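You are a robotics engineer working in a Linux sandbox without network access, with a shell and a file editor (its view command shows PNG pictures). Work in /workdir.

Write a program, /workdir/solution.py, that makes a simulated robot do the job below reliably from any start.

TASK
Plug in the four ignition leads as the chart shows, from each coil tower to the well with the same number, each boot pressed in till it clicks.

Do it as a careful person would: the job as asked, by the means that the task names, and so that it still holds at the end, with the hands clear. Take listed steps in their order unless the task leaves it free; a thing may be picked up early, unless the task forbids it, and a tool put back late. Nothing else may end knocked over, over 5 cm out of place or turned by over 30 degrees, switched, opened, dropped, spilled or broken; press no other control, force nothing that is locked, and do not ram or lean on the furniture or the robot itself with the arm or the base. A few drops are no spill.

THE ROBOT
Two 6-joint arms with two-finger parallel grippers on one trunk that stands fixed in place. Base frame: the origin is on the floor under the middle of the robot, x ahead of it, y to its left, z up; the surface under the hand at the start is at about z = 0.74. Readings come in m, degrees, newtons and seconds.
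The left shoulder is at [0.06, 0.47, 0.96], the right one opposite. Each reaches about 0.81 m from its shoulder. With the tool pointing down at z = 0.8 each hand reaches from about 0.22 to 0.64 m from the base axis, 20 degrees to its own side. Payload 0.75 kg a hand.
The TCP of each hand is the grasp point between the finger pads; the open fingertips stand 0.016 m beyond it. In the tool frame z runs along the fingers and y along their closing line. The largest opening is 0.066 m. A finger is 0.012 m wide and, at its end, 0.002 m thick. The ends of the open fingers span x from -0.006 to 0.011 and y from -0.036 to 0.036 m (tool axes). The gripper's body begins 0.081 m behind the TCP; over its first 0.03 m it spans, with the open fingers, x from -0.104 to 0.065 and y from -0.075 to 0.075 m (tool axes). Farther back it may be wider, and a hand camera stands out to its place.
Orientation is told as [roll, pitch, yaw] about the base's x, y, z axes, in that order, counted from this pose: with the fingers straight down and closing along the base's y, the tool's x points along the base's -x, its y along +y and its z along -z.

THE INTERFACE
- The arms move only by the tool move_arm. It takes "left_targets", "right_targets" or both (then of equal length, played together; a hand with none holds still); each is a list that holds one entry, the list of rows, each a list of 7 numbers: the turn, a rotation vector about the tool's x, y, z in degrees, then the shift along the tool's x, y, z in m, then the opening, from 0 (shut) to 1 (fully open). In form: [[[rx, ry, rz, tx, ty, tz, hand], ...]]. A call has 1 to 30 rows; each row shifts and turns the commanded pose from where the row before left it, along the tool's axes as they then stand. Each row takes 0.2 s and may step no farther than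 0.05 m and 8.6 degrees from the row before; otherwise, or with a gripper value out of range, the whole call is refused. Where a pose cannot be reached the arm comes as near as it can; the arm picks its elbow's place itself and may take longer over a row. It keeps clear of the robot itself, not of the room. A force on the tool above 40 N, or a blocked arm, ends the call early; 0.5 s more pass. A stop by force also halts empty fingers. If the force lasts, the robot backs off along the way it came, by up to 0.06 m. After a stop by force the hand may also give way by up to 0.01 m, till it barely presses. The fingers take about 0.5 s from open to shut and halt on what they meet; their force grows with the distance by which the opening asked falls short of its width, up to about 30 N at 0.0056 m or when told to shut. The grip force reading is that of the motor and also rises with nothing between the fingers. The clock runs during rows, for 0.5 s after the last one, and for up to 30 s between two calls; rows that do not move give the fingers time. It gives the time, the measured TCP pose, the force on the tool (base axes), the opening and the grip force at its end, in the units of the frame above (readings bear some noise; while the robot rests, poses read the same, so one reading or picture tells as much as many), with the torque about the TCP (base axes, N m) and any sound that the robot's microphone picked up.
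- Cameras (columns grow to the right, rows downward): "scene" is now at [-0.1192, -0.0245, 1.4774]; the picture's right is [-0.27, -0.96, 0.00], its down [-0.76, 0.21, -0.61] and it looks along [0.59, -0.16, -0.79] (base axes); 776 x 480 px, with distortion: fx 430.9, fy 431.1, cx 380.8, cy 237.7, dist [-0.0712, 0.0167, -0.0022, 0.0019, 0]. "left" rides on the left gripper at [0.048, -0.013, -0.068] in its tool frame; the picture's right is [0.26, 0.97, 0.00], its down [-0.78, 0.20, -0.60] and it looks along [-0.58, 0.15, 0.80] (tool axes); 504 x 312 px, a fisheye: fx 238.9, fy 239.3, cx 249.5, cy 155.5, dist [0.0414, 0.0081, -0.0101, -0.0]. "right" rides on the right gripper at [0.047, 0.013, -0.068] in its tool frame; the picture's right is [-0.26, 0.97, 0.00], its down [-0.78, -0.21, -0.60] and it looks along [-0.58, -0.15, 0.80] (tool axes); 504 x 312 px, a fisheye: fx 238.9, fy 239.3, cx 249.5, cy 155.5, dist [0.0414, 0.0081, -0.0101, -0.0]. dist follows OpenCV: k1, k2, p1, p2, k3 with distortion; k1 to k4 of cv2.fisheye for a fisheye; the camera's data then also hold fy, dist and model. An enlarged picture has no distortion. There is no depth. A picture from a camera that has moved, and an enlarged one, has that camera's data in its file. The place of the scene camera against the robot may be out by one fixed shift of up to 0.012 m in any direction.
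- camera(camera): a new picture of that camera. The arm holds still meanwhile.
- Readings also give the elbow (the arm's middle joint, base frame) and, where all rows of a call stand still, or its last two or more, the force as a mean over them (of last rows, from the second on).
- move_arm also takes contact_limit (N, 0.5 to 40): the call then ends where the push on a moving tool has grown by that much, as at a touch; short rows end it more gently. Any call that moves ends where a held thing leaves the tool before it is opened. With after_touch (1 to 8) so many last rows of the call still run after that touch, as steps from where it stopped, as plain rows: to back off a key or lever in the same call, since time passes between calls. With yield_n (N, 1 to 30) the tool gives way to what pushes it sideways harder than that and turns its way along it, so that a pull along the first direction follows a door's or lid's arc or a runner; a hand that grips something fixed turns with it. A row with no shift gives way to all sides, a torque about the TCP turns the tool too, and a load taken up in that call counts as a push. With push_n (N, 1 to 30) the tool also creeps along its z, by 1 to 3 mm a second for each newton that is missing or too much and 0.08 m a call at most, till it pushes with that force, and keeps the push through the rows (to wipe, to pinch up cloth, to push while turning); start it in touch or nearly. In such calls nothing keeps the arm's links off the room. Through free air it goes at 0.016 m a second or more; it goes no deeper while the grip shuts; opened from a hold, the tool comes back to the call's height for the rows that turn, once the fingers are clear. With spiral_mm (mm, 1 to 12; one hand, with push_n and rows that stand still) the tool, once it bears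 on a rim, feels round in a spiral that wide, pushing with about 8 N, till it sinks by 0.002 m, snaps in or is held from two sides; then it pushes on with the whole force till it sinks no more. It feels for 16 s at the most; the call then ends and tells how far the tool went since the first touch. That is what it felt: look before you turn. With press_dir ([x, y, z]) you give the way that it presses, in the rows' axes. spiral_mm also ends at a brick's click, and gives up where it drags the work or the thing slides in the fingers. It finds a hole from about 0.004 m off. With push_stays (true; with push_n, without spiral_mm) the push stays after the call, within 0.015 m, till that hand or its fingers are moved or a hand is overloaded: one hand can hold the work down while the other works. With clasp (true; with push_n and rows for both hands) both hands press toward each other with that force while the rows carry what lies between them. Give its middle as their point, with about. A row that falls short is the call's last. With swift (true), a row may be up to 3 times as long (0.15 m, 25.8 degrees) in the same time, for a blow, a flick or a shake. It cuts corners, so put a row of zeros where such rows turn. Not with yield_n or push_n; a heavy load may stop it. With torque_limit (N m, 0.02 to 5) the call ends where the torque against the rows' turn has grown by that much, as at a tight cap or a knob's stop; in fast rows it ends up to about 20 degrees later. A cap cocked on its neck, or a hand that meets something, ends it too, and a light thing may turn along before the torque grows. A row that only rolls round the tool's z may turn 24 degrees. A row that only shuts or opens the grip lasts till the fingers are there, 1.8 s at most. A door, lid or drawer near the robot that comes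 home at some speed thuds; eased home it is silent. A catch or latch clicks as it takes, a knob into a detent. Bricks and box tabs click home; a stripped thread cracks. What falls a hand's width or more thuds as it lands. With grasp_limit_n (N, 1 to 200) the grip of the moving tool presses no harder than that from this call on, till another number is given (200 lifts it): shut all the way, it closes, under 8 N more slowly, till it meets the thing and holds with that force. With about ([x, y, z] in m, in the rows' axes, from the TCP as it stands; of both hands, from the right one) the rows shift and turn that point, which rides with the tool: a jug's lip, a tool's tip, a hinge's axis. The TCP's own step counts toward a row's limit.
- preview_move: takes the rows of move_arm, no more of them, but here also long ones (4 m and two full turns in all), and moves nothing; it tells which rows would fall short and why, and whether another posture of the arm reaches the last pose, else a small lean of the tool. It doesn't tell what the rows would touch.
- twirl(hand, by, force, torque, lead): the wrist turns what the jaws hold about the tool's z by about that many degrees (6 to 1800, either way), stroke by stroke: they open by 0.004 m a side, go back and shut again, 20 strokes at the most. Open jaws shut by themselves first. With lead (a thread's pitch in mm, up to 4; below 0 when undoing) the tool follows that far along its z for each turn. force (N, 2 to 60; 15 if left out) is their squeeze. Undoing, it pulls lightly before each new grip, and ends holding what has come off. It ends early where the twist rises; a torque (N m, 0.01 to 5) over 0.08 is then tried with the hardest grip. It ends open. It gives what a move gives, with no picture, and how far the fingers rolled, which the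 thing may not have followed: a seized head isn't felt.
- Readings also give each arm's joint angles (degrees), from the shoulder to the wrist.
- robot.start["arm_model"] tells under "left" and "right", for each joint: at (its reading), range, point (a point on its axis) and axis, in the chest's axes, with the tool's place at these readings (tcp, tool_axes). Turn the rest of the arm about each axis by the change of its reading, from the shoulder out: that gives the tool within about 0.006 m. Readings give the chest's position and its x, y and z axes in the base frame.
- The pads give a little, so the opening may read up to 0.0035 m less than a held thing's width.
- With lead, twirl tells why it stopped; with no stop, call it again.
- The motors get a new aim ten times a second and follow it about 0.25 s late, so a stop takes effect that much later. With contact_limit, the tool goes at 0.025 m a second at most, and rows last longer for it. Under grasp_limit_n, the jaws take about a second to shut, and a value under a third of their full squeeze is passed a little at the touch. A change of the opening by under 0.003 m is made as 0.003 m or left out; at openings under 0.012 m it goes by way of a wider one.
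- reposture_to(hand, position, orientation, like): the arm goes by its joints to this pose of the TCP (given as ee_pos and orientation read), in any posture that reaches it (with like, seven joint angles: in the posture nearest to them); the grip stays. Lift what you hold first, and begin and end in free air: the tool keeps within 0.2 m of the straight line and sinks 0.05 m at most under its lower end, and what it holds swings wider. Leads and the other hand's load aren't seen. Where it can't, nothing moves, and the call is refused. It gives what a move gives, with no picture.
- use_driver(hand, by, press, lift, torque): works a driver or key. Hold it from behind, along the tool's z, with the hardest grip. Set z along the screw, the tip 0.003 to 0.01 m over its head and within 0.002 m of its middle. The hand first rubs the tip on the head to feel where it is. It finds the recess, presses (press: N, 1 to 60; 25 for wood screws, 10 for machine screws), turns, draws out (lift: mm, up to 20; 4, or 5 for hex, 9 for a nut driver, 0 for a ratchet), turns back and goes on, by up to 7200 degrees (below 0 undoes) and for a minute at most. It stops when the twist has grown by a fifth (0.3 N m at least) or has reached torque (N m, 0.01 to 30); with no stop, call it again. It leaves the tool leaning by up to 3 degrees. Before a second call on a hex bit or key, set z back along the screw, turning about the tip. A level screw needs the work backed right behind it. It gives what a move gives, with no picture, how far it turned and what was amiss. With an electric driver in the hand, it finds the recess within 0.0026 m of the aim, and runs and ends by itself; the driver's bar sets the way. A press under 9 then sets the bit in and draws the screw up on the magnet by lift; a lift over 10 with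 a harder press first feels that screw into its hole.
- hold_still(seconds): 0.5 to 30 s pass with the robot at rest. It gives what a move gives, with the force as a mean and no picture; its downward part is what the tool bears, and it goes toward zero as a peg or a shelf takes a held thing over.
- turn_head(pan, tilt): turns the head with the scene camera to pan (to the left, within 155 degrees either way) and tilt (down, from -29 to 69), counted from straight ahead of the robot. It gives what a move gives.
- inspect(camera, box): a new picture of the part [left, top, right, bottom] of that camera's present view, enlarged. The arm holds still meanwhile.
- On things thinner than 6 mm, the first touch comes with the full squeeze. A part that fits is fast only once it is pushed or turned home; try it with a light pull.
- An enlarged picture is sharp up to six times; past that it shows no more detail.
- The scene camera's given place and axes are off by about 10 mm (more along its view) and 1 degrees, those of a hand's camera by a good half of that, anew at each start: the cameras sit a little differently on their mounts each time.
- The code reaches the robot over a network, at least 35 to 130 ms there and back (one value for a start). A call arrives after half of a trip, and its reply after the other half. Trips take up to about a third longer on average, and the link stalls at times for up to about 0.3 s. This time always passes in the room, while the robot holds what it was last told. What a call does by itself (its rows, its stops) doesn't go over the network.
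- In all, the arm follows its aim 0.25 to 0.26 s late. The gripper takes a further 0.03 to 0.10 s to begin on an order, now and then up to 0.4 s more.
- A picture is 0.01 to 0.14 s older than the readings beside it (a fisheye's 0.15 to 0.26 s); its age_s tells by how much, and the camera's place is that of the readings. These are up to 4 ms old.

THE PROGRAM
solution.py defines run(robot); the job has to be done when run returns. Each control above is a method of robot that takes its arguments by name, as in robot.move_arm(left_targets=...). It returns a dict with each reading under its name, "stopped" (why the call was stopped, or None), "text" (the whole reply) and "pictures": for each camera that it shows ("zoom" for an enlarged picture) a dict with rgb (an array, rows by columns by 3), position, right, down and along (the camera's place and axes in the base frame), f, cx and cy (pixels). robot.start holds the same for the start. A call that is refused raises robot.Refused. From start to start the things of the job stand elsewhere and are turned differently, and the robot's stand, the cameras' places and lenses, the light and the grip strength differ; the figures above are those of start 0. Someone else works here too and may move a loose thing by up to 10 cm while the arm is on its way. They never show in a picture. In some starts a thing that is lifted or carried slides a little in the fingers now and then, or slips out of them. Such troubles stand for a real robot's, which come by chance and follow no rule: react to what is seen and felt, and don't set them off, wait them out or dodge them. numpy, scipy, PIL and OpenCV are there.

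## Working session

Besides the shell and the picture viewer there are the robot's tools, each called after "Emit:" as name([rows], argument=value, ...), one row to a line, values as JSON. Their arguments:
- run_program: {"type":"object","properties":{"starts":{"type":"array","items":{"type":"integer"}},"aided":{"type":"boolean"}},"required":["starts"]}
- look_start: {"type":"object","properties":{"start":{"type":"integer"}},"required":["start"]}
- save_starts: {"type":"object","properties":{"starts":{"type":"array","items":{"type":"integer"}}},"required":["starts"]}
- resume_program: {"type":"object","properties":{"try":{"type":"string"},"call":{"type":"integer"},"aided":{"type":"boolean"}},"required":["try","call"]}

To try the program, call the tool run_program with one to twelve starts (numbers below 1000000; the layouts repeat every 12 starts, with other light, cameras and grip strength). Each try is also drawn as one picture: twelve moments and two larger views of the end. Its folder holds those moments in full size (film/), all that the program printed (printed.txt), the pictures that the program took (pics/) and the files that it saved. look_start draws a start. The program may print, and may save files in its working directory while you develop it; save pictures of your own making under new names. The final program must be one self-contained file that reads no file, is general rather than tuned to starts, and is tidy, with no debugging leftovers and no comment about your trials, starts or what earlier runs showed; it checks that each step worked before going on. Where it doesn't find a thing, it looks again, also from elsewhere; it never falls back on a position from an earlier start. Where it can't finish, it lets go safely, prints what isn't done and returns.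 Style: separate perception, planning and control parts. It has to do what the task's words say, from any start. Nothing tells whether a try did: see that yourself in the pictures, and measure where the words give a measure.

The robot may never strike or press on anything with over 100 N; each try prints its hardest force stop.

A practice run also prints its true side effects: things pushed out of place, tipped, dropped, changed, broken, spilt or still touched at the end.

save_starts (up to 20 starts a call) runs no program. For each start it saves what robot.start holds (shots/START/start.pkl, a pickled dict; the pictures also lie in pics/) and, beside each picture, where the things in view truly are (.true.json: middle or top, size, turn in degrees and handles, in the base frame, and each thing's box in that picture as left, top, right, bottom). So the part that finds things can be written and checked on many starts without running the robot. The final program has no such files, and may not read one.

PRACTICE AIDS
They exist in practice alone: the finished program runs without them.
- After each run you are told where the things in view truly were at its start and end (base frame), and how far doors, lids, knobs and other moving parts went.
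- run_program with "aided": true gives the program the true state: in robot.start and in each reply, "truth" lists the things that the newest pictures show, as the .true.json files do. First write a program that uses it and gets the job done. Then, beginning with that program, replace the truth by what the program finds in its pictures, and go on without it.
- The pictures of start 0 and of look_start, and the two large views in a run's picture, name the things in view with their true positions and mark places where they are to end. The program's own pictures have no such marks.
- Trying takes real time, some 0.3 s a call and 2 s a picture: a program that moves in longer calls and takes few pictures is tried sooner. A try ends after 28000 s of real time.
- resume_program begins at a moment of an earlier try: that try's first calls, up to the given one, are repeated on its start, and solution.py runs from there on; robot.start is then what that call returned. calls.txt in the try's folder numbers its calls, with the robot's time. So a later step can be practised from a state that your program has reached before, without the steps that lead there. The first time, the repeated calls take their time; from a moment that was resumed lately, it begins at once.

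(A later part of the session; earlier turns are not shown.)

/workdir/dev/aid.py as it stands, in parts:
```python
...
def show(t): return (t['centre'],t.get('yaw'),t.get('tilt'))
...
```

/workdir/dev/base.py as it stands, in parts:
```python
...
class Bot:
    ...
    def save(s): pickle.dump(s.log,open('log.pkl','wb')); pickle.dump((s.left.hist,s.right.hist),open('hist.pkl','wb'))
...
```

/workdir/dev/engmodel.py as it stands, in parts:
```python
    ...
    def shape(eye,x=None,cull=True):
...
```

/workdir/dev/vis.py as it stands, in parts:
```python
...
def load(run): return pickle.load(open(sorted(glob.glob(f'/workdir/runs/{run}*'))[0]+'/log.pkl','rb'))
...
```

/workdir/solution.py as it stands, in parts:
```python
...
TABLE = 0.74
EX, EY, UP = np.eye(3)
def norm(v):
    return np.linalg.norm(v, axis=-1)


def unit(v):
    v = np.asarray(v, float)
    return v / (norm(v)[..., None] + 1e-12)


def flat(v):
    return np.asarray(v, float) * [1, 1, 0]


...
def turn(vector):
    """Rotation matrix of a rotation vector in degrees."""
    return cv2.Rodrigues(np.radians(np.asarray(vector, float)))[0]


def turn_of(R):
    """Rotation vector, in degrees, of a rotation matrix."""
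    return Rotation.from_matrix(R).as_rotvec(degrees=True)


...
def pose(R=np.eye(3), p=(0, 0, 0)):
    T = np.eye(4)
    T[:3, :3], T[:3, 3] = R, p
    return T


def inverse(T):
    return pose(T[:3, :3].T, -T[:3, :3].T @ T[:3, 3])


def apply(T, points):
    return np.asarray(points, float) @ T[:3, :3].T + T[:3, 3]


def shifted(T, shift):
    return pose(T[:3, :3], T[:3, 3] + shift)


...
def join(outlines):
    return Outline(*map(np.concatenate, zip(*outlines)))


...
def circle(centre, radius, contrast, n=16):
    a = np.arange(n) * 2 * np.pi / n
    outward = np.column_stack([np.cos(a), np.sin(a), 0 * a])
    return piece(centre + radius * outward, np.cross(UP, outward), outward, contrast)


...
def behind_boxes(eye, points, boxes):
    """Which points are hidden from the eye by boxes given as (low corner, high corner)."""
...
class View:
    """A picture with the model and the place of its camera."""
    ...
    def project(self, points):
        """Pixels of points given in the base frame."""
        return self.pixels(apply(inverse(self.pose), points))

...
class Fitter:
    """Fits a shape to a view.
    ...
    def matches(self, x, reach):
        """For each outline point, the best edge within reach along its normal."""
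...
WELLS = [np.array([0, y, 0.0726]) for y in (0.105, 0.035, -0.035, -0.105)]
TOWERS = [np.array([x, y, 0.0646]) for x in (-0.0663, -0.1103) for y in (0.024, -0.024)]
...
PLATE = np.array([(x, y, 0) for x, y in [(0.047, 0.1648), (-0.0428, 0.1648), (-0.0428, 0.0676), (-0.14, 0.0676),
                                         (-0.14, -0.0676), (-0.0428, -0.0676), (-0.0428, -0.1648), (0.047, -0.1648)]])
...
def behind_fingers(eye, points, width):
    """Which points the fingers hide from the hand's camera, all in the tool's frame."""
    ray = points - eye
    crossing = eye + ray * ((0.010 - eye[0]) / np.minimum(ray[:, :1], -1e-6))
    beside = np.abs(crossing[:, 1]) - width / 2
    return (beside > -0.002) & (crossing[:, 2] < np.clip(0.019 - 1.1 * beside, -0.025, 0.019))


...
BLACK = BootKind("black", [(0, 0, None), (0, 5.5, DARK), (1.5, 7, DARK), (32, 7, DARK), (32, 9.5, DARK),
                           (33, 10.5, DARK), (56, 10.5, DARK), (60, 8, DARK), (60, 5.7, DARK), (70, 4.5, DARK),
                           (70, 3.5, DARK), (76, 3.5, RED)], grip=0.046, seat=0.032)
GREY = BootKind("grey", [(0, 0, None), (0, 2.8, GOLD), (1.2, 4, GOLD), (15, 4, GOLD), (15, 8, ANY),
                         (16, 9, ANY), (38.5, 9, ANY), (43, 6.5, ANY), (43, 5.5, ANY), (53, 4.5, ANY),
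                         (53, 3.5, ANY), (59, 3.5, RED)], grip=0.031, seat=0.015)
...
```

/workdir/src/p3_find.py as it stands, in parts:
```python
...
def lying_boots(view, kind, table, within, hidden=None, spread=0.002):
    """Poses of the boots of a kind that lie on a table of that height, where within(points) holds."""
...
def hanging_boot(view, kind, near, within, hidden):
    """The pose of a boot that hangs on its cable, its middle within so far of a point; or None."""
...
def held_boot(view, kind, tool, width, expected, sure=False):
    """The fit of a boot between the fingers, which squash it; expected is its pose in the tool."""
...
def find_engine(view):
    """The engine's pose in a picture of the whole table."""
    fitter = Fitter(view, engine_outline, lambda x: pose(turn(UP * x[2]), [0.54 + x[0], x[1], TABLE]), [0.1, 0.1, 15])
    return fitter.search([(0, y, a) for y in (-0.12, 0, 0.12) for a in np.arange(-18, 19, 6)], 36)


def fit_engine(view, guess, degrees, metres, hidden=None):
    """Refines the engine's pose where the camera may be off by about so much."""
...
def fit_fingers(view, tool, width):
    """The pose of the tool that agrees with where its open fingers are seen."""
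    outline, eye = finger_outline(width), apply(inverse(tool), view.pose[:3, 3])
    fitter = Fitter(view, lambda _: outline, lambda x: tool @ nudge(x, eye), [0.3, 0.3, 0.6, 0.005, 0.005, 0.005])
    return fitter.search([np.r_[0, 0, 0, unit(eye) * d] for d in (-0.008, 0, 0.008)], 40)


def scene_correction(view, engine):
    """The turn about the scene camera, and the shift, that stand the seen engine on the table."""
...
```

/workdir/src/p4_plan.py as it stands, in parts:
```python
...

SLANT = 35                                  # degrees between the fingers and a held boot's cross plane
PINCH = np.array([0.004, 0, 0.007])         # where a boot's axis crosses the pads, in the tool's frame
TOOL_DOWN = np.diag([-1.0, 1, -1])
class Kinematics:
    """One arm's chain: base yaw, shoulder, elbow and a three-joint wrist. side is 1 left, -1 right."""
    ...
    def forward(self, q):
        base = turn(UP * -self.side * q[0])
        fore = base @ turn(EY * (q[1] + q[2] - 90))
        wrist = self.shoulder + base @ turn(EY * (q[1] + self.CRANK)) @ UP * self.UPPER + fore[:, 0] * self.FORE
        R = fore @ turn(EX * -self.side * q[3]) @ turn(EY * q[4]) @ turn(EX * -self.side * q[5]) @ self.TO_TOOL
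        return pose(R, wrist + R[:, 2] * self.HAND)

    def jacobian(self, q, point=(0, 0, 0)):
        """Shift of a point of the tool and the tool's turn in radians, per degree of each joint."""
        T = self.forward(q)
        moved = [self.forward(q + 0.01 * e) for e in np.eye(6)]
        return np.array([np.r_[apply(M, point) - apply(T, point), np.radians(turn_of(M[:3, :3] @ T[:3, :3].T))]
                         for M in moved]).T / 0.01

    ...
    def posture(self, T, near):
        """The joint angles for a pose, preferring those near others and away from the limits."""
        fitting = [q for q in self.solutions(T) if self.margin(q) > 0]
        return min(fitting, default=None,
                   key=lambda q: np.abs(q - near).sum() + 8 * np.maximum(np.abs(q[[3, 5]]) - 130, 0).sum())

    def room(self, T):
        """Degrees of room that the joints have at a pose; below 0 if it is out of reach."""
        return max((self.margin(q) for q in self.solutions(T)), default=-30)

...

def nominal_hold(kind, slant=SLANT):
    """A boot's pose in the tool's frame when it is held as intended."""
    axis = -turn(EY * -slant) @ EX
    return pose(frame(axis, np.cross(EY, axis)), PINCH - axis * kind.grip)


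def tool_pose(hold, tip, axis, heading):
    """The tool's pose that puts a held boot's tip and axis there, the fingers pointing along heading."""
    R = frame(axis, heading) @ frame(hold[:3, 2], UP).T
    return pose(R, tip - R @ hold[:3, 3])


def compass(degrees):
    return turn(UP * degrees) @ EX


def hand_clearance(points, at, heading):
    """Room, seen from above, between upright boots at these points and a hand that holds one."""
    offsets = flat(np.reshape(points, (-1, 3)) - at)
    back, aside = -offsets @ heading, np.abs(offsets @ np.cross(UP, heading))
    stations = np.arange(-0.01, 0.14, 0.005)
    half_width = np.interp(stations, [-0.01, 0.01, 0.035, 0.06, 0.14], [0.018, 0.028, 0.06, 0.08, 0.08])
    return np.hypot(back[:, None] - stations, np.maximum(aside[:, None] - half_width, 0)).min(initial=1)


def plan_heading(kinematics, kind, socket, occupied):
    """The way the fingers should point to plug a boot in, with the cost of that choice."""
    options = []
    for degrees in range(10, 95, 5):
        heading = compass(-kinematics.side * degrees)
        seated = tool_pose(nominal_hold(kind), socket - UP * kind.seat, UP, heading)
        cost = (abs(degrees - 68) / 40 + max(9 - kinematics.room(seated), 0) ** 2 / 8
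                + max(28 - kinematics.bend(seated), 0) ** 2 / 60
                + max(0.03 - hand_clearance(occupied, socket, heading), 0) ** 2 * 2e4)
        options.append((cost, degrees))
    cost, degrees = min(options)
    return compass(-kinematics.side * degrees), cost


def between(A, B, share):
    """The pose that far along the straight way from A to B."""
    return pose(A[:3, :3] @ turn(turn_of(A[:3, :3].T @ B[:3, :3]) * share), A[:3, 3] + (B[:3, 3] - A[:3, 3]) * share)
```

```bash
cd /workdir; python3 - <<'E'
s=open('src/p4_plan.py').read()
s=s.replace("[-0.01, 0.01, 0.035, 0.06, 0.14], [0.018, 0.028, 0.06, 0.08, 0.08]","[-0.01, 0.01, 0.035, 0.07], [0.014, 0.022, 0.042, 0.08]")
s=s.replace("max(0.03 - hand_clearance","max(0.025 - hand_clearance")
s=s.replace('''SLANT = 35                                  # degrees between the fingers and a held boot's cross plane
''','''SLANT = {GREY: 35, BLACK: 30}               # degrees by which the fingers lean toward a held boot's tip
''')
s=s.replace('''def nominal_hold(kind, slant=SLANT):''','''def nominal_hold(kind, slant=None):''').replace("axis = -turn(EY * -slant) @ EX","axis = -turn(EY * -(SLANT[kind] if slant is None else slant)) @ EX")
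s=s.replace('''def between(A, B, share):''','''def plan_pick(kinematics, boot):
    """The slant and the tool's pose with which a lying grey boot can be taken, or None."""
    for slant in range(SLANT[GREY], -1, -5):
        grasp = tool_pose(nominal_hold(GREY, slant), boot[:3, 3], boot[:3, 2], -UP)
        if min(kinematics.room(grasp), kinematics.room(shifted(grasp, UP * 0.08))) > 4:
            return slant, grasp
    return None


def between(A, B, share):''')
open('src/p4_plan.py','w').write(s)
E
cat > src/p6_control.py <<'E'
# ======================================================================================
# Control: the robot and its arms
# ======================================================================================

class Setback(Exception):
    """A step did not work out."""


class Link:
    """Passes calls to the robot and keeps its latest readings."""

    def __init__(self, robot):
        self.robot, self.readings = robot, dict(robot.start)

    def call(self, name, **arguments):
        try:
            reply = getattr(self.robot, name)(**arguments)
        except self.robot.Refused as refusal:
            raise Setback(f"{name} was refused: {refusal}") from None
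        self.readings.update(reply)
        return reply

    def wait(self, seconds):
        self.call("hold_still", seconds=seconds)

    def picture(self, camera, box=None):
        if box is None:
            return View(self.call("camera", camera=camera)["pictures"][camera])
        return View(self.call("inspect", camera=camera, box=[int(b) for b in box])["pictures"]["zoom"])

    def play(self, rows, **limits):
        """Plays each arm's rows together; gives the last reply."""
        for first in range(0, len(next(iter(rows.values()))), 30):
            targets = {arm.name + "_targets": [part[first:first + 30]] for arm, part in rows.items()}
            reply = self.call("move_arm", **targets, **limits)
            if reply["stopped"]:
                break
        return reply

    def glide(self, goals, step=0.03, **limits):
        """Moves arms along straight lines, starting and ending gently."""
        length = max(max(norm(T[:3, 3] - arm.tool[:3, 3]) / step,
                         norm(turn_of(arm.tool[:3, :3].T @ T[:3, :3])) / 7) for arm, T in goals.items())
        speeds = np.ones(int(length) + 1)
        speeds = np.r_[0.3, 0.7, speeds[1:], 0.7, 0.3] if length > 2 else speeds
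        shares = np.cumsum(speeds) / speeds.sum()
        return self.play({arm: arm.rows([between(arm.tool, T, s) for s in shares]) for arm, T in goals.items()},
                         **limits)


def box_round(view, points, margin=0):
    pixels = view.project(points)
    return np.r_[np.maximum(pixels.min(0) - margin, 0), np.minimum(pixels.max(0) + margin, view.size - 1)]


class Arm:
    """One arm. Its poses are in the frame of its own readings, which is a little off the true one."""

    FULL_OPENING = 0.066
    STIFFNESS = np.array([4.4, 4.4, 4.6, 0.9, 1.4, 0.6])      # N m per degree of each joint

    def __init__(self, link, side):
        self.link, self.side, self.name = link, side, "left" if side > 0 else "right"
        self.kinematics = Kinematics(side)
        self.opening = self.FULL_OPENING
        self.mount = np.eye(4)          # moves the camera from its given to its measured place
        self.kind = self.hold = None    # the held boot and its pose in the tool's frame

    def reading(self, name):
        return self.link.readings[f"{self.name}_{name}"]

    @property
    def tool(self):
        R = Rotation.from_euler("xyz", self.reading("orientation"), degrees=True).as_matrix()
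        return pose(R @ TOOL_DOWN, self.reading("ee_pos"))

    @property
    def joints(self):
        return np.delete(self.reading("joint angles"), 2)

    @property
    def wrench(self):
        return np.r_[self.reading("contact_force"), self.reading("ft_torque")]

    @property
    def width(self):
        return self.reading("gripper_width")

    @property
    def boot(self):
        return self.tool @ self.hold

    def picture(self, box=None):
        view = self.link.picture(self.name, box)
        view.pose = self.tool @ self.mount @ inverse(self.tool) @ view.pose
        return view

    def cover(self, view):
        """A test of which points the fingers and a held boot hide from the camera."""
        to_tool, width, kind, hold = inverse(self.tool), self.width, self.kind, self.hold
        eye = apply(to_tool, view.pose[:3, 3])

        def hidden(points):
            local = apply(to_tool, points)
            covered = behind_fingers(eye, local, width)
            if kind:
                r, thin = kind.radius, kind.radii[2] + 0.001
                covered |= behind_boxes(apply(inverse(hold), eye), apply(inverse(hold), local), [
                    (np.array([-r, -r, kind.seat]), np.array([r, r, 0.2])),
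                    (np.array([-thin, -thin, -0.001]), np.array([thin, thin, kind.seat]))])
            return covered
        return hidden

    def rows(self, poses, start=None):
        rows, last = [], self.tool if start is None else start
        for T in poses:
            step, last = inverse(last) @ T, T
            rows.append([*map(float, np.r_[turn_of(step[:3, :3]), step[:3, 3]]), self.opening / self.FULL_OPENING])
        return rows

    def glide(self, T, step=0.03, **limits):
        return self.link.glide({self: T}, step, **limits)

    def reach(self, T, step=0.02, tolerance=0.002):
        """Goes straight to a pose and makes up for what the soft joints fall short."""
        for _ in range(3):
            if self.glide(T, step)["stopped"]:
                raise Setback(f"the {self.name} arm met something")
            if norm(self.tool[:3, 3] - T[:3, 3]) < tolerance:
                break

    def swing(self, T):
        """Goes to a pose by the joints."""
        q = self.kinematics.posture(T, self.joints)
        if q is None:
            raise Setback(f"a pose is out of the {self.name} arm's reach")
        orientation = Rotation.from_matrix(T[:3, :3] @ TOOL_DOWN).as_euler("xyz", degrees=True)
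        reply = self.link.call("reposture_to", hand=self.name, position=T[:3, 3].tolist(),
                               orientation=orientation.tolist(), like=np.insert(q, 2, 0).tolist())
        if reply["stopped"]:
            raise Setback(f"the {self.name} arm met something")

    def set_opening(self, opening):
        self.opening = opening
        self.link.play({self: self.rows([self.tool] * 3)})

    def turn_joints(self, change, count=1, **limits):
        path = [self.kinematics.forward(self.joints + change * k / count) for k in range(count + 1)]
        return self.link.play({self: self.rows(path[1:], path[0])}, **limits)

    def trim(self, point, goal, tolerance=0.0004):
        """Brings a point of the tool over a goal by the wrist alone, whose joints stick the least."""
        for _ in range(6):
            error = (goal - apply(self.tool, point))[:2]
            if norm(error) < tolerance:
                break
            J = self.kinematics.jacobian(self.joints, point)[:, 3:]
            change = np.linalg.lstsq(np.vstack([J[:2], 0.02 * J[3:]]), np.r_[error, 0, 0, 0], rcond=None)[0]
            self.turn_joints(np.r_[0, 0, 0, change * min(1, 3 / norm(change))])

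    def bear_down(self, force):
        """Changes the push to about this force straight down and lets side loads go."""
        wrench = self.wrench
        surplus = np.r_[0.6 * wrench[:2], wrench[2] - force, 0.3 * wrench[3:]]
        change = np.degrees(self.kinematics.jacobian(self.joints).T @ surplus) / self.STIFFNESS
        return self.turn_joints(change, 2)


E
cat > src/p7_job.py <<'E'
# ======================================================================================
# Control: the job
# ======================================================================================

class Job:
    def __init__(self, robot):
        self.link = Link(robot)
        self.arms = {side: Arm(self.link, side) for side in (1, -1)}
        self.overview = self.engine = self.scene_fix = None
        self.occupied = []

    # ---- looking ---------------------------------------------------------------------

    def park(self, arm):
        arm.swing(pose(TOOL_DOWN, [0.28, 0.38 * arm.side, 1.10]))

    def prepare(self):
        for arm in self.arms.values():
            self.park(arm)
        self.link.call("turn_head", pan=0, tilt=50)
        for arm in self.arms.values():
            fit = fit_fingers(arm.picture(), arm.tool, arm.width)
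            arm.mount = inverse(fit.pose) @ arm.tool
        self.overview = self.link.picture("scene")
        rough = find_engine(self.overview).pose
        view = self.link.picture("scene", box_round(self.overview, apply(rough, PLATE), 25))
        engine = fit_engine(view, rough, 1, 0.01).pose
        self.scene_fix = scene_correction(view, engine)
        self.engine = self.scene_fix @ engine

    def scene(self, points, margin=0):
        view = self.link.picture("scene", box_round(self.overview, apply(inverse(self.scene_fix), points), margin))
        view.pose = self.scene_fix @ view.pose
        return view

    def loose_leads(self, side):
        middle = self.engine[1, 3]
        view = self.scene([(x, middle + side * y, TABLE) for x in (0.24, 0.72) for y in (-0.02, 0.56)])
        return lying_boots(view, GREY, TABLE, lambda p: (p[:, 0] > 0.2) & (p[:, 0] < 0.75) & (abs(p[:, 1]) < 0.7))

    def measure_hold(self, arm, sure=False):
        view = arm.picture()
        fit = held_boot(view, arm.kind, arm.tool, arm.width, arm.hold, sure)
        if fit.support < 0.3:
            raise Setback(f"the {arm.kind.name} boot is not seen in the hand")
        arm.hold = fit.pose
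        return view

    # ---- taking a lead ---------------------------------------------------------------

    def pick(self, arm, boot):
        arm.set_opening(0.04)
        slant, grasp = plan_pick(arm.kinematics, boot)
        arm.swing(within_reach(arm.kinematics, shifted(grasp, UP * 0.22)))
        for height in (0.08, 0.025):
            arm.reach(shifted(grasp, UP * height), tolerance=0.004)
            view = arm.picture()
            seen = lying_boots(view, GREY, boot[2, 3] - GREY.radius, lambda p: norm(p - boot[:3, 3]) < 0.2,
                               arm.cover(view), 0.01)
            if not seen:
                raise Setback("the grey boot is not where it was")
            boot = min(seen, key=lambda b: norm(b[:3, 3] - boot[:3, 3]))
            slant, grasp = plan_pick(arm.kinematics, boot)
        arm.reach(shifted(grasp, UP * 0.012), 0.01)
        arm.glide(shifted(grasp, UP * -0.004), 0.002, contact_limit=5)
        arm.set_opening(0)
        arm.kind, arm.hold = GREY, nominal_hold(GREY, slant)
        self.measure_hold(arm)
        arm.glide(shifted(arm.tool, UP * 0.08))
        arm.glide(within_reach(arm.kinematics, shifted(arm.tool, UP * 0.2)))

    def present(self, arm):
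        side, x = arm.side, self.engine[0, 3] - 0.15
        for at, lean in (((x + 0.02, side * 0.26, 1.03), 0), ((x, side * 0.08, 1.0), 20)):
            heading = compass(-side * 25)
            axis = turn(heading * side * lean) @ UP
            arm.swing(tool_pose(arm.hold, at - axis * GREY.grip, axis, heading))
        self.link.wait(1.5)
        return arm.tool[:3, 3] + np.cross(heading, UP) * side * 0.08 - UP * 0.135

    def take_over(self, arm, near):
        heading, hold = compass(-arm.side * 40), nominal_hold(BLACK)
        arm.set_opening(0.055)
        boot = pose(np.eye(3), near - UP * BLACK.length / 2)
        for back, within in ((0.10, 0.08), (0.045, 0.03), (0.02, 0.02)):
            grasp = tool_pose(hold, boot[:3, 3], boot[:3, 2], heading)
            stand = shifted(grasp, -grasp[:3, 2] * back * 0.5 - heading * back * 0.5)
            if back == 0.10:
                arm.swing(shifted(stand, EY * arm.side * 0.12 + UP * 0.05))
            arm.reach(stand, tolerance=0.004)
            view = arm.picture()
            boot = hanging_boot(view, BLACK, apply(boot, UP * BLACK.length / 2), within, arm.cover(view))
            if boot is None:
                raise Setback("the black boot is not seen")
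        arm.reach(tool_pose(hold, boot[:3, 3], boot[:3, 2], heading), 0.01)
        arm.set_opening(0)
        arm.kind, arm.hold = BLACK, hold
        self.measure_hold(arm)

    # ---- plugging --------------------------------------------------------------------

    def over(self, arm, socket, heading, back, up, engine=None):
        engine = self.engine if engine is None else engine
        return tool_pose(arm.hold, apply(engine, socket) + UP * up - heading * back, engine[:3, 2], heading)

    def plug(self, arm, socket, heading):
        engine = self.engine
        for back, up, degrees, metres in ((0.06, 0.05, 3, 0.014), (0.03, 0.015, 0.7, 0.003), (0, 0.005, 0.5, 0.002)):
            arm.reach(self.over(arm, socket, heading, back, up + 0.01 * (back == 0), engine), tolerance=0.003)
            if back == 0:
                arm.glide(shifted(arm.tool, UP * (apply(engine, socket)[2] + up - arm.boot[2, 3])), 0.003)
                arm.trim(arm.hold[:3, 3], apply(engine, socket))
            view = self.measure_hold(arm, back < 0.05)
            fit = fit_engine(view, engine, degrees, metres, arm.cover(view))
            if fit.support < 0.3:
                raise Setback("the engine is not made out")
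            engine = fit.pose
        hole = apply(engine, socket)
        for _ in range(12):
            arm.trim(arm.hold[:3, 3], hole)
            arm.glide(shifted(arm.tool, UP * -0.002), 0.001)
            self.note(arm, hole)
            if arm.boot[2, 3] < hole[2] - 0.003 or arm.wrench[2] > 7:
                break
        for _ in range(25):
            reply = arm.bear_down(min(arm.wrench[2] + 4, 32))
            self.note(arm, hole)
            if "snap" in str(reply.get("heard")) or arm.wrench[2] > 30:
                break
        else:
            raise Setback("no snap")
        if "snap" not in str(reply.get("heard")):
            raise Setback("no snap")
        for _ in range(2):
            arm.bear_down(0)
        self.occupied.append(apply(self.engine, socket))
        self.let_go(arm, heading)

    def note(self, arm, hole):
        pass

    def let_go(self, arm, heading):
        arm.set_opening(2 * arm.kind.radius + 0.012)
        arm.kind = arm.hold = None
        arm.glide(shifted(arm.tool, -heading * 0.04 + UP * 0.02), 0.015)
        arm.glide(shifted(arm.tool, -heading * 0.06 + UP * 0.06))

    def fit_lead(self, well, tower):
        taker = self.arms[1 if well[1] > 0 else -1]
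        holder = self.arms[-taker.side]
        boot = min(self.loose_leads(holder.side), key=lambda b: b[0, 3])
        self.pick(holder, boot)
        self.take_over(taker, self.present(holder))
        to_well = plan_heading(taker.kinematics, BLACK, apply(self.engine, well), self.occupied)[0]
        to_tower = plan_heading(holder.kinematics, GREY, apply(self.engine, tower),
                                self.occupied + [apply(self.engine, well)])[0]
        self.link.glide({taker: shifted(taker.tool, UP * 0.12 + EY * taker.side * 0.05),
                         holder: shifted(holder.tool, UP * 0.04 + EY * holder.side * 0.02)})
        waiting = shifted(self.over(holder, tower, to_tower, 0.04, 0.2), EY * holder.side * 0.02)
        holder.swing(waiting)
        taker.swing(self.over(taker, well, to_well, 0.06, 0.18))
        self.link.glide({taker: self.over(taker, well, to_well, 0.06, 0.05), holder: shifted(waiting, UP * -0.09)})
        self.plug(taker, well, to_well)
        taker.swing(shifted(taker.tool, UP * 0.1 + EY * taker.side * 0.1))
        self.park(taker)
        self.plug(holder, tower, to_tower)
        holder.swing(shifted(holder.tool, UP * 0.1 + EY * holder.side * 0.1))
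        self.park(holder)

    def run(self):
        self.prepare()
        for well, tower in ((1, 1), (2, 3), (3, 0), (0, 2)):
            self.fit_lead(WELLS[well], TOWERS[tower])


def run(robot):
    Job(robot).run()
E
cat >> src/p4_plan.py <<'E'
def within_reach(kinematics, T, room=8):
    """The pose, drawn toward the shoulder as far as the joints need."""
    for _ in range(20):
        if kinematics.room(T) > room or norm(T[:3, 3] - kinematics.HAND * T[:3, 2] - kinematics.shoulder) < 0.5:
            break
        T = shifted(T, unit(flat(kinematics.shoulder - T[:3, 3])) * 0.01)
    return T


E
cat > dev/shim.py <<'E'


# ---- debug shim ----
import pickle,traceback,sys,builtins
np.set_printoptions(precision=1,suppress=True,linewidth=200)
LOG=[]; TXT=[]; N=[0]; LINK=[None]
def say(*a): TXT.append(f'[{N[0]}] '+' '.join(str(x) for x in a))
_call=Link.call
def call(self,name,**kw):
    LINK[0]=self
    try: r=_call(self,name,**kw)
    except Setback as e: say('REFUSED',str(e)[:300]); raise
    N[0]+=1
    extra=[l[:200] for l in r['text'].split('\n') if not l.startswith(('t:','left_','right_','chest','head','taken','stops so far')) and 'times;' not in l and 'joints allow' not in l]
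    if extra: say(name,extra)
    if name in('camera','inspect'):
        LOG.append(dict(n=N[0],cam=kw['camera'],tag=sys._getframe(3).f_code.co_name,pic=list(r['pictures'].values())[0],truth=r.get('truth'),last={k:v for k,v in self.readings.items() if k not in('pictures','text','truth')},fits=[],
                        mounts={a.name:a.mount for a in JOB[0].arms.values()},holds={a.name:(a.kind and a.kind.name,a.hold) for a in JOB[0].arms.values()}))
    return r
Link.call=call
_search=Fitter.search
def search(self,*a,**k):
    f=_search(self,*a,**k); m=self.matches(f.x,2) if np.isfinite(f.cost) else None; who=sys._getframe(1).f_code.co_name
    if m is not None and LOG: LOG[-1]['fits'].append(dict(who=who,px=m[1],good=m[4]*np.exp(-(m[3]/1.5)**2),x=f.x,support=f.support,pose=f.pose,cam=self.view.pose))
    if who!='fit_boot': say(f'#{len(LOG)-1}',who,f'sup {f.support:.2f} cost {f.cost:.0f}',f.x*np.where(self.spread<.2,1000,1))
    return f
Fitter.search=search
def traced(cls,name):
    fn=getattr(cls,name)
    def w(self,*a,**k):
        say('>',name,*[x.name for x in a if isinstance(x,Arm)],'t',LINK[0] and LINK[0].readings['t'])
        try: return fn(self,*a,**k)
        except Setback as e: say('! in',name,':',e); raise
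    setattr(cls,name,w)
for n_ in TRACE:
    if hasattr(Job,n_): traced(Job,n_)
_bd=Arm.bear_down
def bd(self,f):
    r=_bd(self,f); say(f'   bear {f:.0f} F',self.wrench[:3],'tip',self.boot[:3,3]*1000 if self.hold is not None else '','w',self.width); return r
Arm.bear_down=bd
JOB=[None]; _init=Job.__init__
def init(self,r): JOB[0]=self; _init(self,r)
Job.__init__=init
_run=run
def run(robot):
    try: _run(robot)
    except Exception as e:
        say(traceback.format_exc()[-900:]); print('EXC',repr(e)[:200])
    try:
        JOB[0].link.picture('scene',[200,100,580,340]); say('END t',JOB[0].link.readings['t'])
    except Exception: pass
    open('trace.txt','w').write('\n'.join(TXT)+'\n'); pickle.dump(LOG,open('log.pkl','wb'))
E
cat > dev/extra.py <<'E'
TRACE=['pick','present','take_over','plug','let_go','fit_lead']
def _note(self,arm,hole): say('   off',(arm.boot[:3,3]-hole)*1000,'F',arm.wrench[:3])
Job.note=_note
_pic=Arm.picture
_swing=Arm.swing
def swing(self,T):
    t=self.link.readings['t']; _swing(self,T); say('  swing',self.name,self.joints,f"{self.link.readings['t']-t:.1f}s")
    if self.kind: self.link.picture('scene',[150,60,630,360])
Arm.swing=swing
E
cat > dev/build.sh <<'E'
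#!/bin/bash
cd /workdir; if [ "$1" = final ]; then cat src/p*.py > solution.py; else cat src/p*.py dev/extra.py dev/shim.py > solution.py; fi; python3 -m py_compile solution.py
E
cat > dev/show.py <<'E'
# usage: show.py run cols width [idx|a:b|tag|cam]
import sys,glob,pickle,cv2,numpy as np
from PIL import Image,ImageDraw
run=sorted(glob.glob(f'/workdir/runs/{sys.argv[1]}*'))[0]; cols=int(sys.argv[2]); W=int(sys.argv[3]); H=int(W*0.62)
log=pickle.load(open(run+'/log.pkl','rb')); ix=[]
for a in sys.argv[4:]:
    if a.lstrip('-').isdigit(): ix.append(int(a)%len(log))
    elif ':' in a: ix+=list(range(len(log)))[slice(*[int(x) if x else None for x in a.split(':')])]
    else: ix+=[i for i,e in enumerate(log) if e['tag'].startswith(a) or e['cam']==a]
ix=ix or range(len(log)); M=Image.new('RGB',(W*cols,H*((len(ix)+cols-1)//cols)))
for i,j in enumerate(ix):
    e=log[j]; a=e['pic']['rgb']; k=min(W/a.shape[1],H/a.shape[0]); a=cv2.resize(a,None,fx=k,fy=k,interpolation=cv2.INTER_CUBIC if k>1 else cv2.INTER_AREA)
    for f in e['fits']:
        if f['who']=='fit_boot' and f['support']<.3: continue
        for p,g in zip(f['px'],f['good']): cv2.circle(a,tuple(int(c) for c in np.round(((p+.5)*k-.5)*16)),11,(0,255,0) if g>.25 else (255,0,255),-1,cv2.LINE_AA,4)
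    im=Image.fromarray(a); ImageDraw.Draw(im).text((3,3),f"{j} n{e['n']} {e['cam']} {e['tag']}",fill=(0,255,255)); M.paste(im,((i%cols)*W,(i//cols)*H))
M.save('/workdir/tmp/a.png')
E
chmod +x dev/build.sh; dev/build.sh
```

```text
(no output)
```

Emit:
run_program(starts=[9], aided=true)

```text
start 9: the program ran to its end; ended at 57 s after 45 calls; force stops 0; side effects: ig lead well is still touched; ig lead tower is still touched; picture: runs/015_start9/film.png
truly, at the start (base frame, m): ignition lead middle [0.511, 0.388, 0.745]; long plug boot middle [0.549, 0.268, 0.75], turned 6.0 degrees; short coil boot middle [0.505, 0.27, 0.749], turned 16.0 degrees; ignition lead middle [0.406, 0.285, 0.745]; long plug boot middle [0.387, 0.161, 0.75], turned -21.0 degrees; short coil boot middle [0.348, 0.183, 0.749], turned -11.0 degrees; ignition lead middle [0.351, -0.298, 0.745]; long plug boot middle [0.406, -0.185, 0.75], turned -17.0 degrees; short coil boot middle [0.362, -0.181, 0.749], turned -8.0 degrees; ignition lead middle [0.528, -0.385, 0.745]; long plug boot middle [0.509, -0.26, 0.75], turned 17.0 degrees; short coil boot middle [0.47, -0.283, 0.749], turned 27.0 degrees
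truly, at the end (base frame, m): ignition lead middle [0.511, 0.388, 0.745]; long plug boot middle [0.549, 0.268, 0.75], turned 6.0 degrees; short coil boot middle [0.505, 0.27, 0.749], turned 16.0 degrees; ignition lead middle [0.406, 0.285, 0.745]; long plug boot middle [0.387, 0.161, 0.75], turned -21.0 degrees; short coil boot middle [0.348, 0.183, 0.749], turned -11.0 degrees; ignition lead middle [0.369, 0.015, 1.11]; long plug boot middle [0.369, 0.065, 0.977], turned 8.0 degrees; short coil boot middle [0.367, -0.102, 1.023], turned 14.0 degrees; ignition lead middle [0.528, -0.385, 0.745]; long plug boot middle [0.509, -0.26, 0.75], turned 17.0 degrees; short coil boot middle [0.47, -0.283, 0.749], turned 27.0 degrees; ignition chart middle [0.775, -0.043, 0.873], turned -109.0 degrees
EXC Setback('reposture_to was refused: it found no way there; nothing moved')
```

```bash
cd /workdir && ls . src dev runs | head -100 && wc -l src/*.py && cat runs/015_start9/trace.txt && cat runs/015_start9/printed.txt | tail -30
```

```text
.:
__pycache__
dev
pics
runs
shots
solution.py
src
start0
tmp

dev:
aid.py
base.py
build.sh
c1.py
cam.py
e1.py
e2.py
e3.py
e4.py
e5.py
engmodel.py
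extra.py
idn.py
mk.sh
ml.py
mont.py
rect.py
sfm.py
shim.py
show.py
t1.py
t2.py
t3.py
t4.py
t5.py
t6.py
t7.py
t8.py
vis.py

runs:
002_start0
003_start0
004_start0
005_start0
005_start1
005_start5
006_start0
007_start0
008_start0
008_start6
009_start0
010_start0
011_start0
012_start0
013_start0
013_start8
014_start12
014_start13
014_start14
014_start15
014_start16
014_start17
014_start18
014_start19
014_start20
014_start21
014_start22
014_start23
015_start9

src:
p0_geometry.py
p1_fit.py
p2_models.py
p3_find.py
p4_plan.py
p6_control.py
p7_job.py
   83 src/p0_geometry.py
  226 src/p1_fit.py
  121 src/p2_models.py
  151 src/p3_find.py
  129 src/p4_plan.py
  168 src/p6_control.py
  177 src/p7_job.py
 1055 total
[1]   swing left [ 22.7 -21.7 104.9  -0.1  97.4  22.7] 1.5s
[2]   swing right [ 22.5 -21.7 104.9   0.   97.5  22.5] 1.5s
[4] #0 fit_fingers sup 0.74 cost -46 [-0.3 -0.   0.3  0.   3.6 -5.2]
[5] #1 fit_fingers sup 0.62 cost -36 [-0.1 -0.1  1.2 -1.5  0.2  8.3]
[6] #2 find_engine sup 0.59 cost -293 [  1.2 -24.8  -0.2]
[7] #3 fit_engine sup 0.76 cost -370 [ -0.6  -0.7  -0.7 -25.6  14.   10.8]
[7] > fit_lead t 4.2
[8] > pick right t 4.2
[10]   swing right [ 29.9  -4.2 119.5  33.5  43.3 117.3] 2.0s
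[17] move_arm ["stopped in row 6 (right hand): the force on the tool changed by as much as was asked; the commanded pose now lies on the row's line, as far along as the tool got"]
[19] #7 held_boot sup 0.56 cost -52 [ -0.7  -0.5   8.5  -3.1   1.9 -17.1]
[21] > present right t 27.2
[22]   swing right [ 39.7 -21.6 133.9 -38.6  19.7  46.4] 3.0s
[24]   swing right [ 69.5  10.3 107.4 -67.2  50.   75.4] 1.8s
[26] > take_over left t 34.1
[28]   swing left [ 73.7 -14.  149.2  73.1 -30.4 -51.3] 3.2s
[42] #13 held_boot sup 0.41 cost -37 [ -5.5  24.6  -0.3   2.6  15.4 -73.1]
[43] REFUSED reposture_to was refused: it found no way there; nothing moved
[43] ! in fit_lead : reposture_to was refused: it found no way there; nothing moved
[43] line 1096, in w
    try: return fn(self,*a,**k)
                ~~^^^^^^^^^^^^^
  File "solution.py", line 1038, in fit_lead
    holder.swing(waiting)
    ~~~~~~~~~~~~^^^^^^^^^
  File "solution.py", line 1062, in swing
    t=self.link.readings['t']; _swing(self,T); say('  swing',self.name,self.joints,f"{self.link.readings['t']-t:.1f}s")
                               ~~~~~~^^^^^^^^
  File "solution.py", line 848, in swing
    reply = self.link.call("reposture_to", hand=self.name, position=T[:3, 3].tolist(),
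                           orientation=orientation.tolist(), like=np.insert(q, 2, 0).tolist())
  File "solution.py", line 1075, in call
    try: r=_call(self,name,**kw)
           ~~~~~^^^^^^^^^^^^^^^^
  File "solution.py", line 729, in call
    raise Setback(f"{name} was refused: {refusal}") from None
<run_path>.Setback: reposture_to was refused: it found no way there; nothing moved

[44] END t 56.7
EXC Setback('reposture_to was refused: it found no way there; nothing moved')
```

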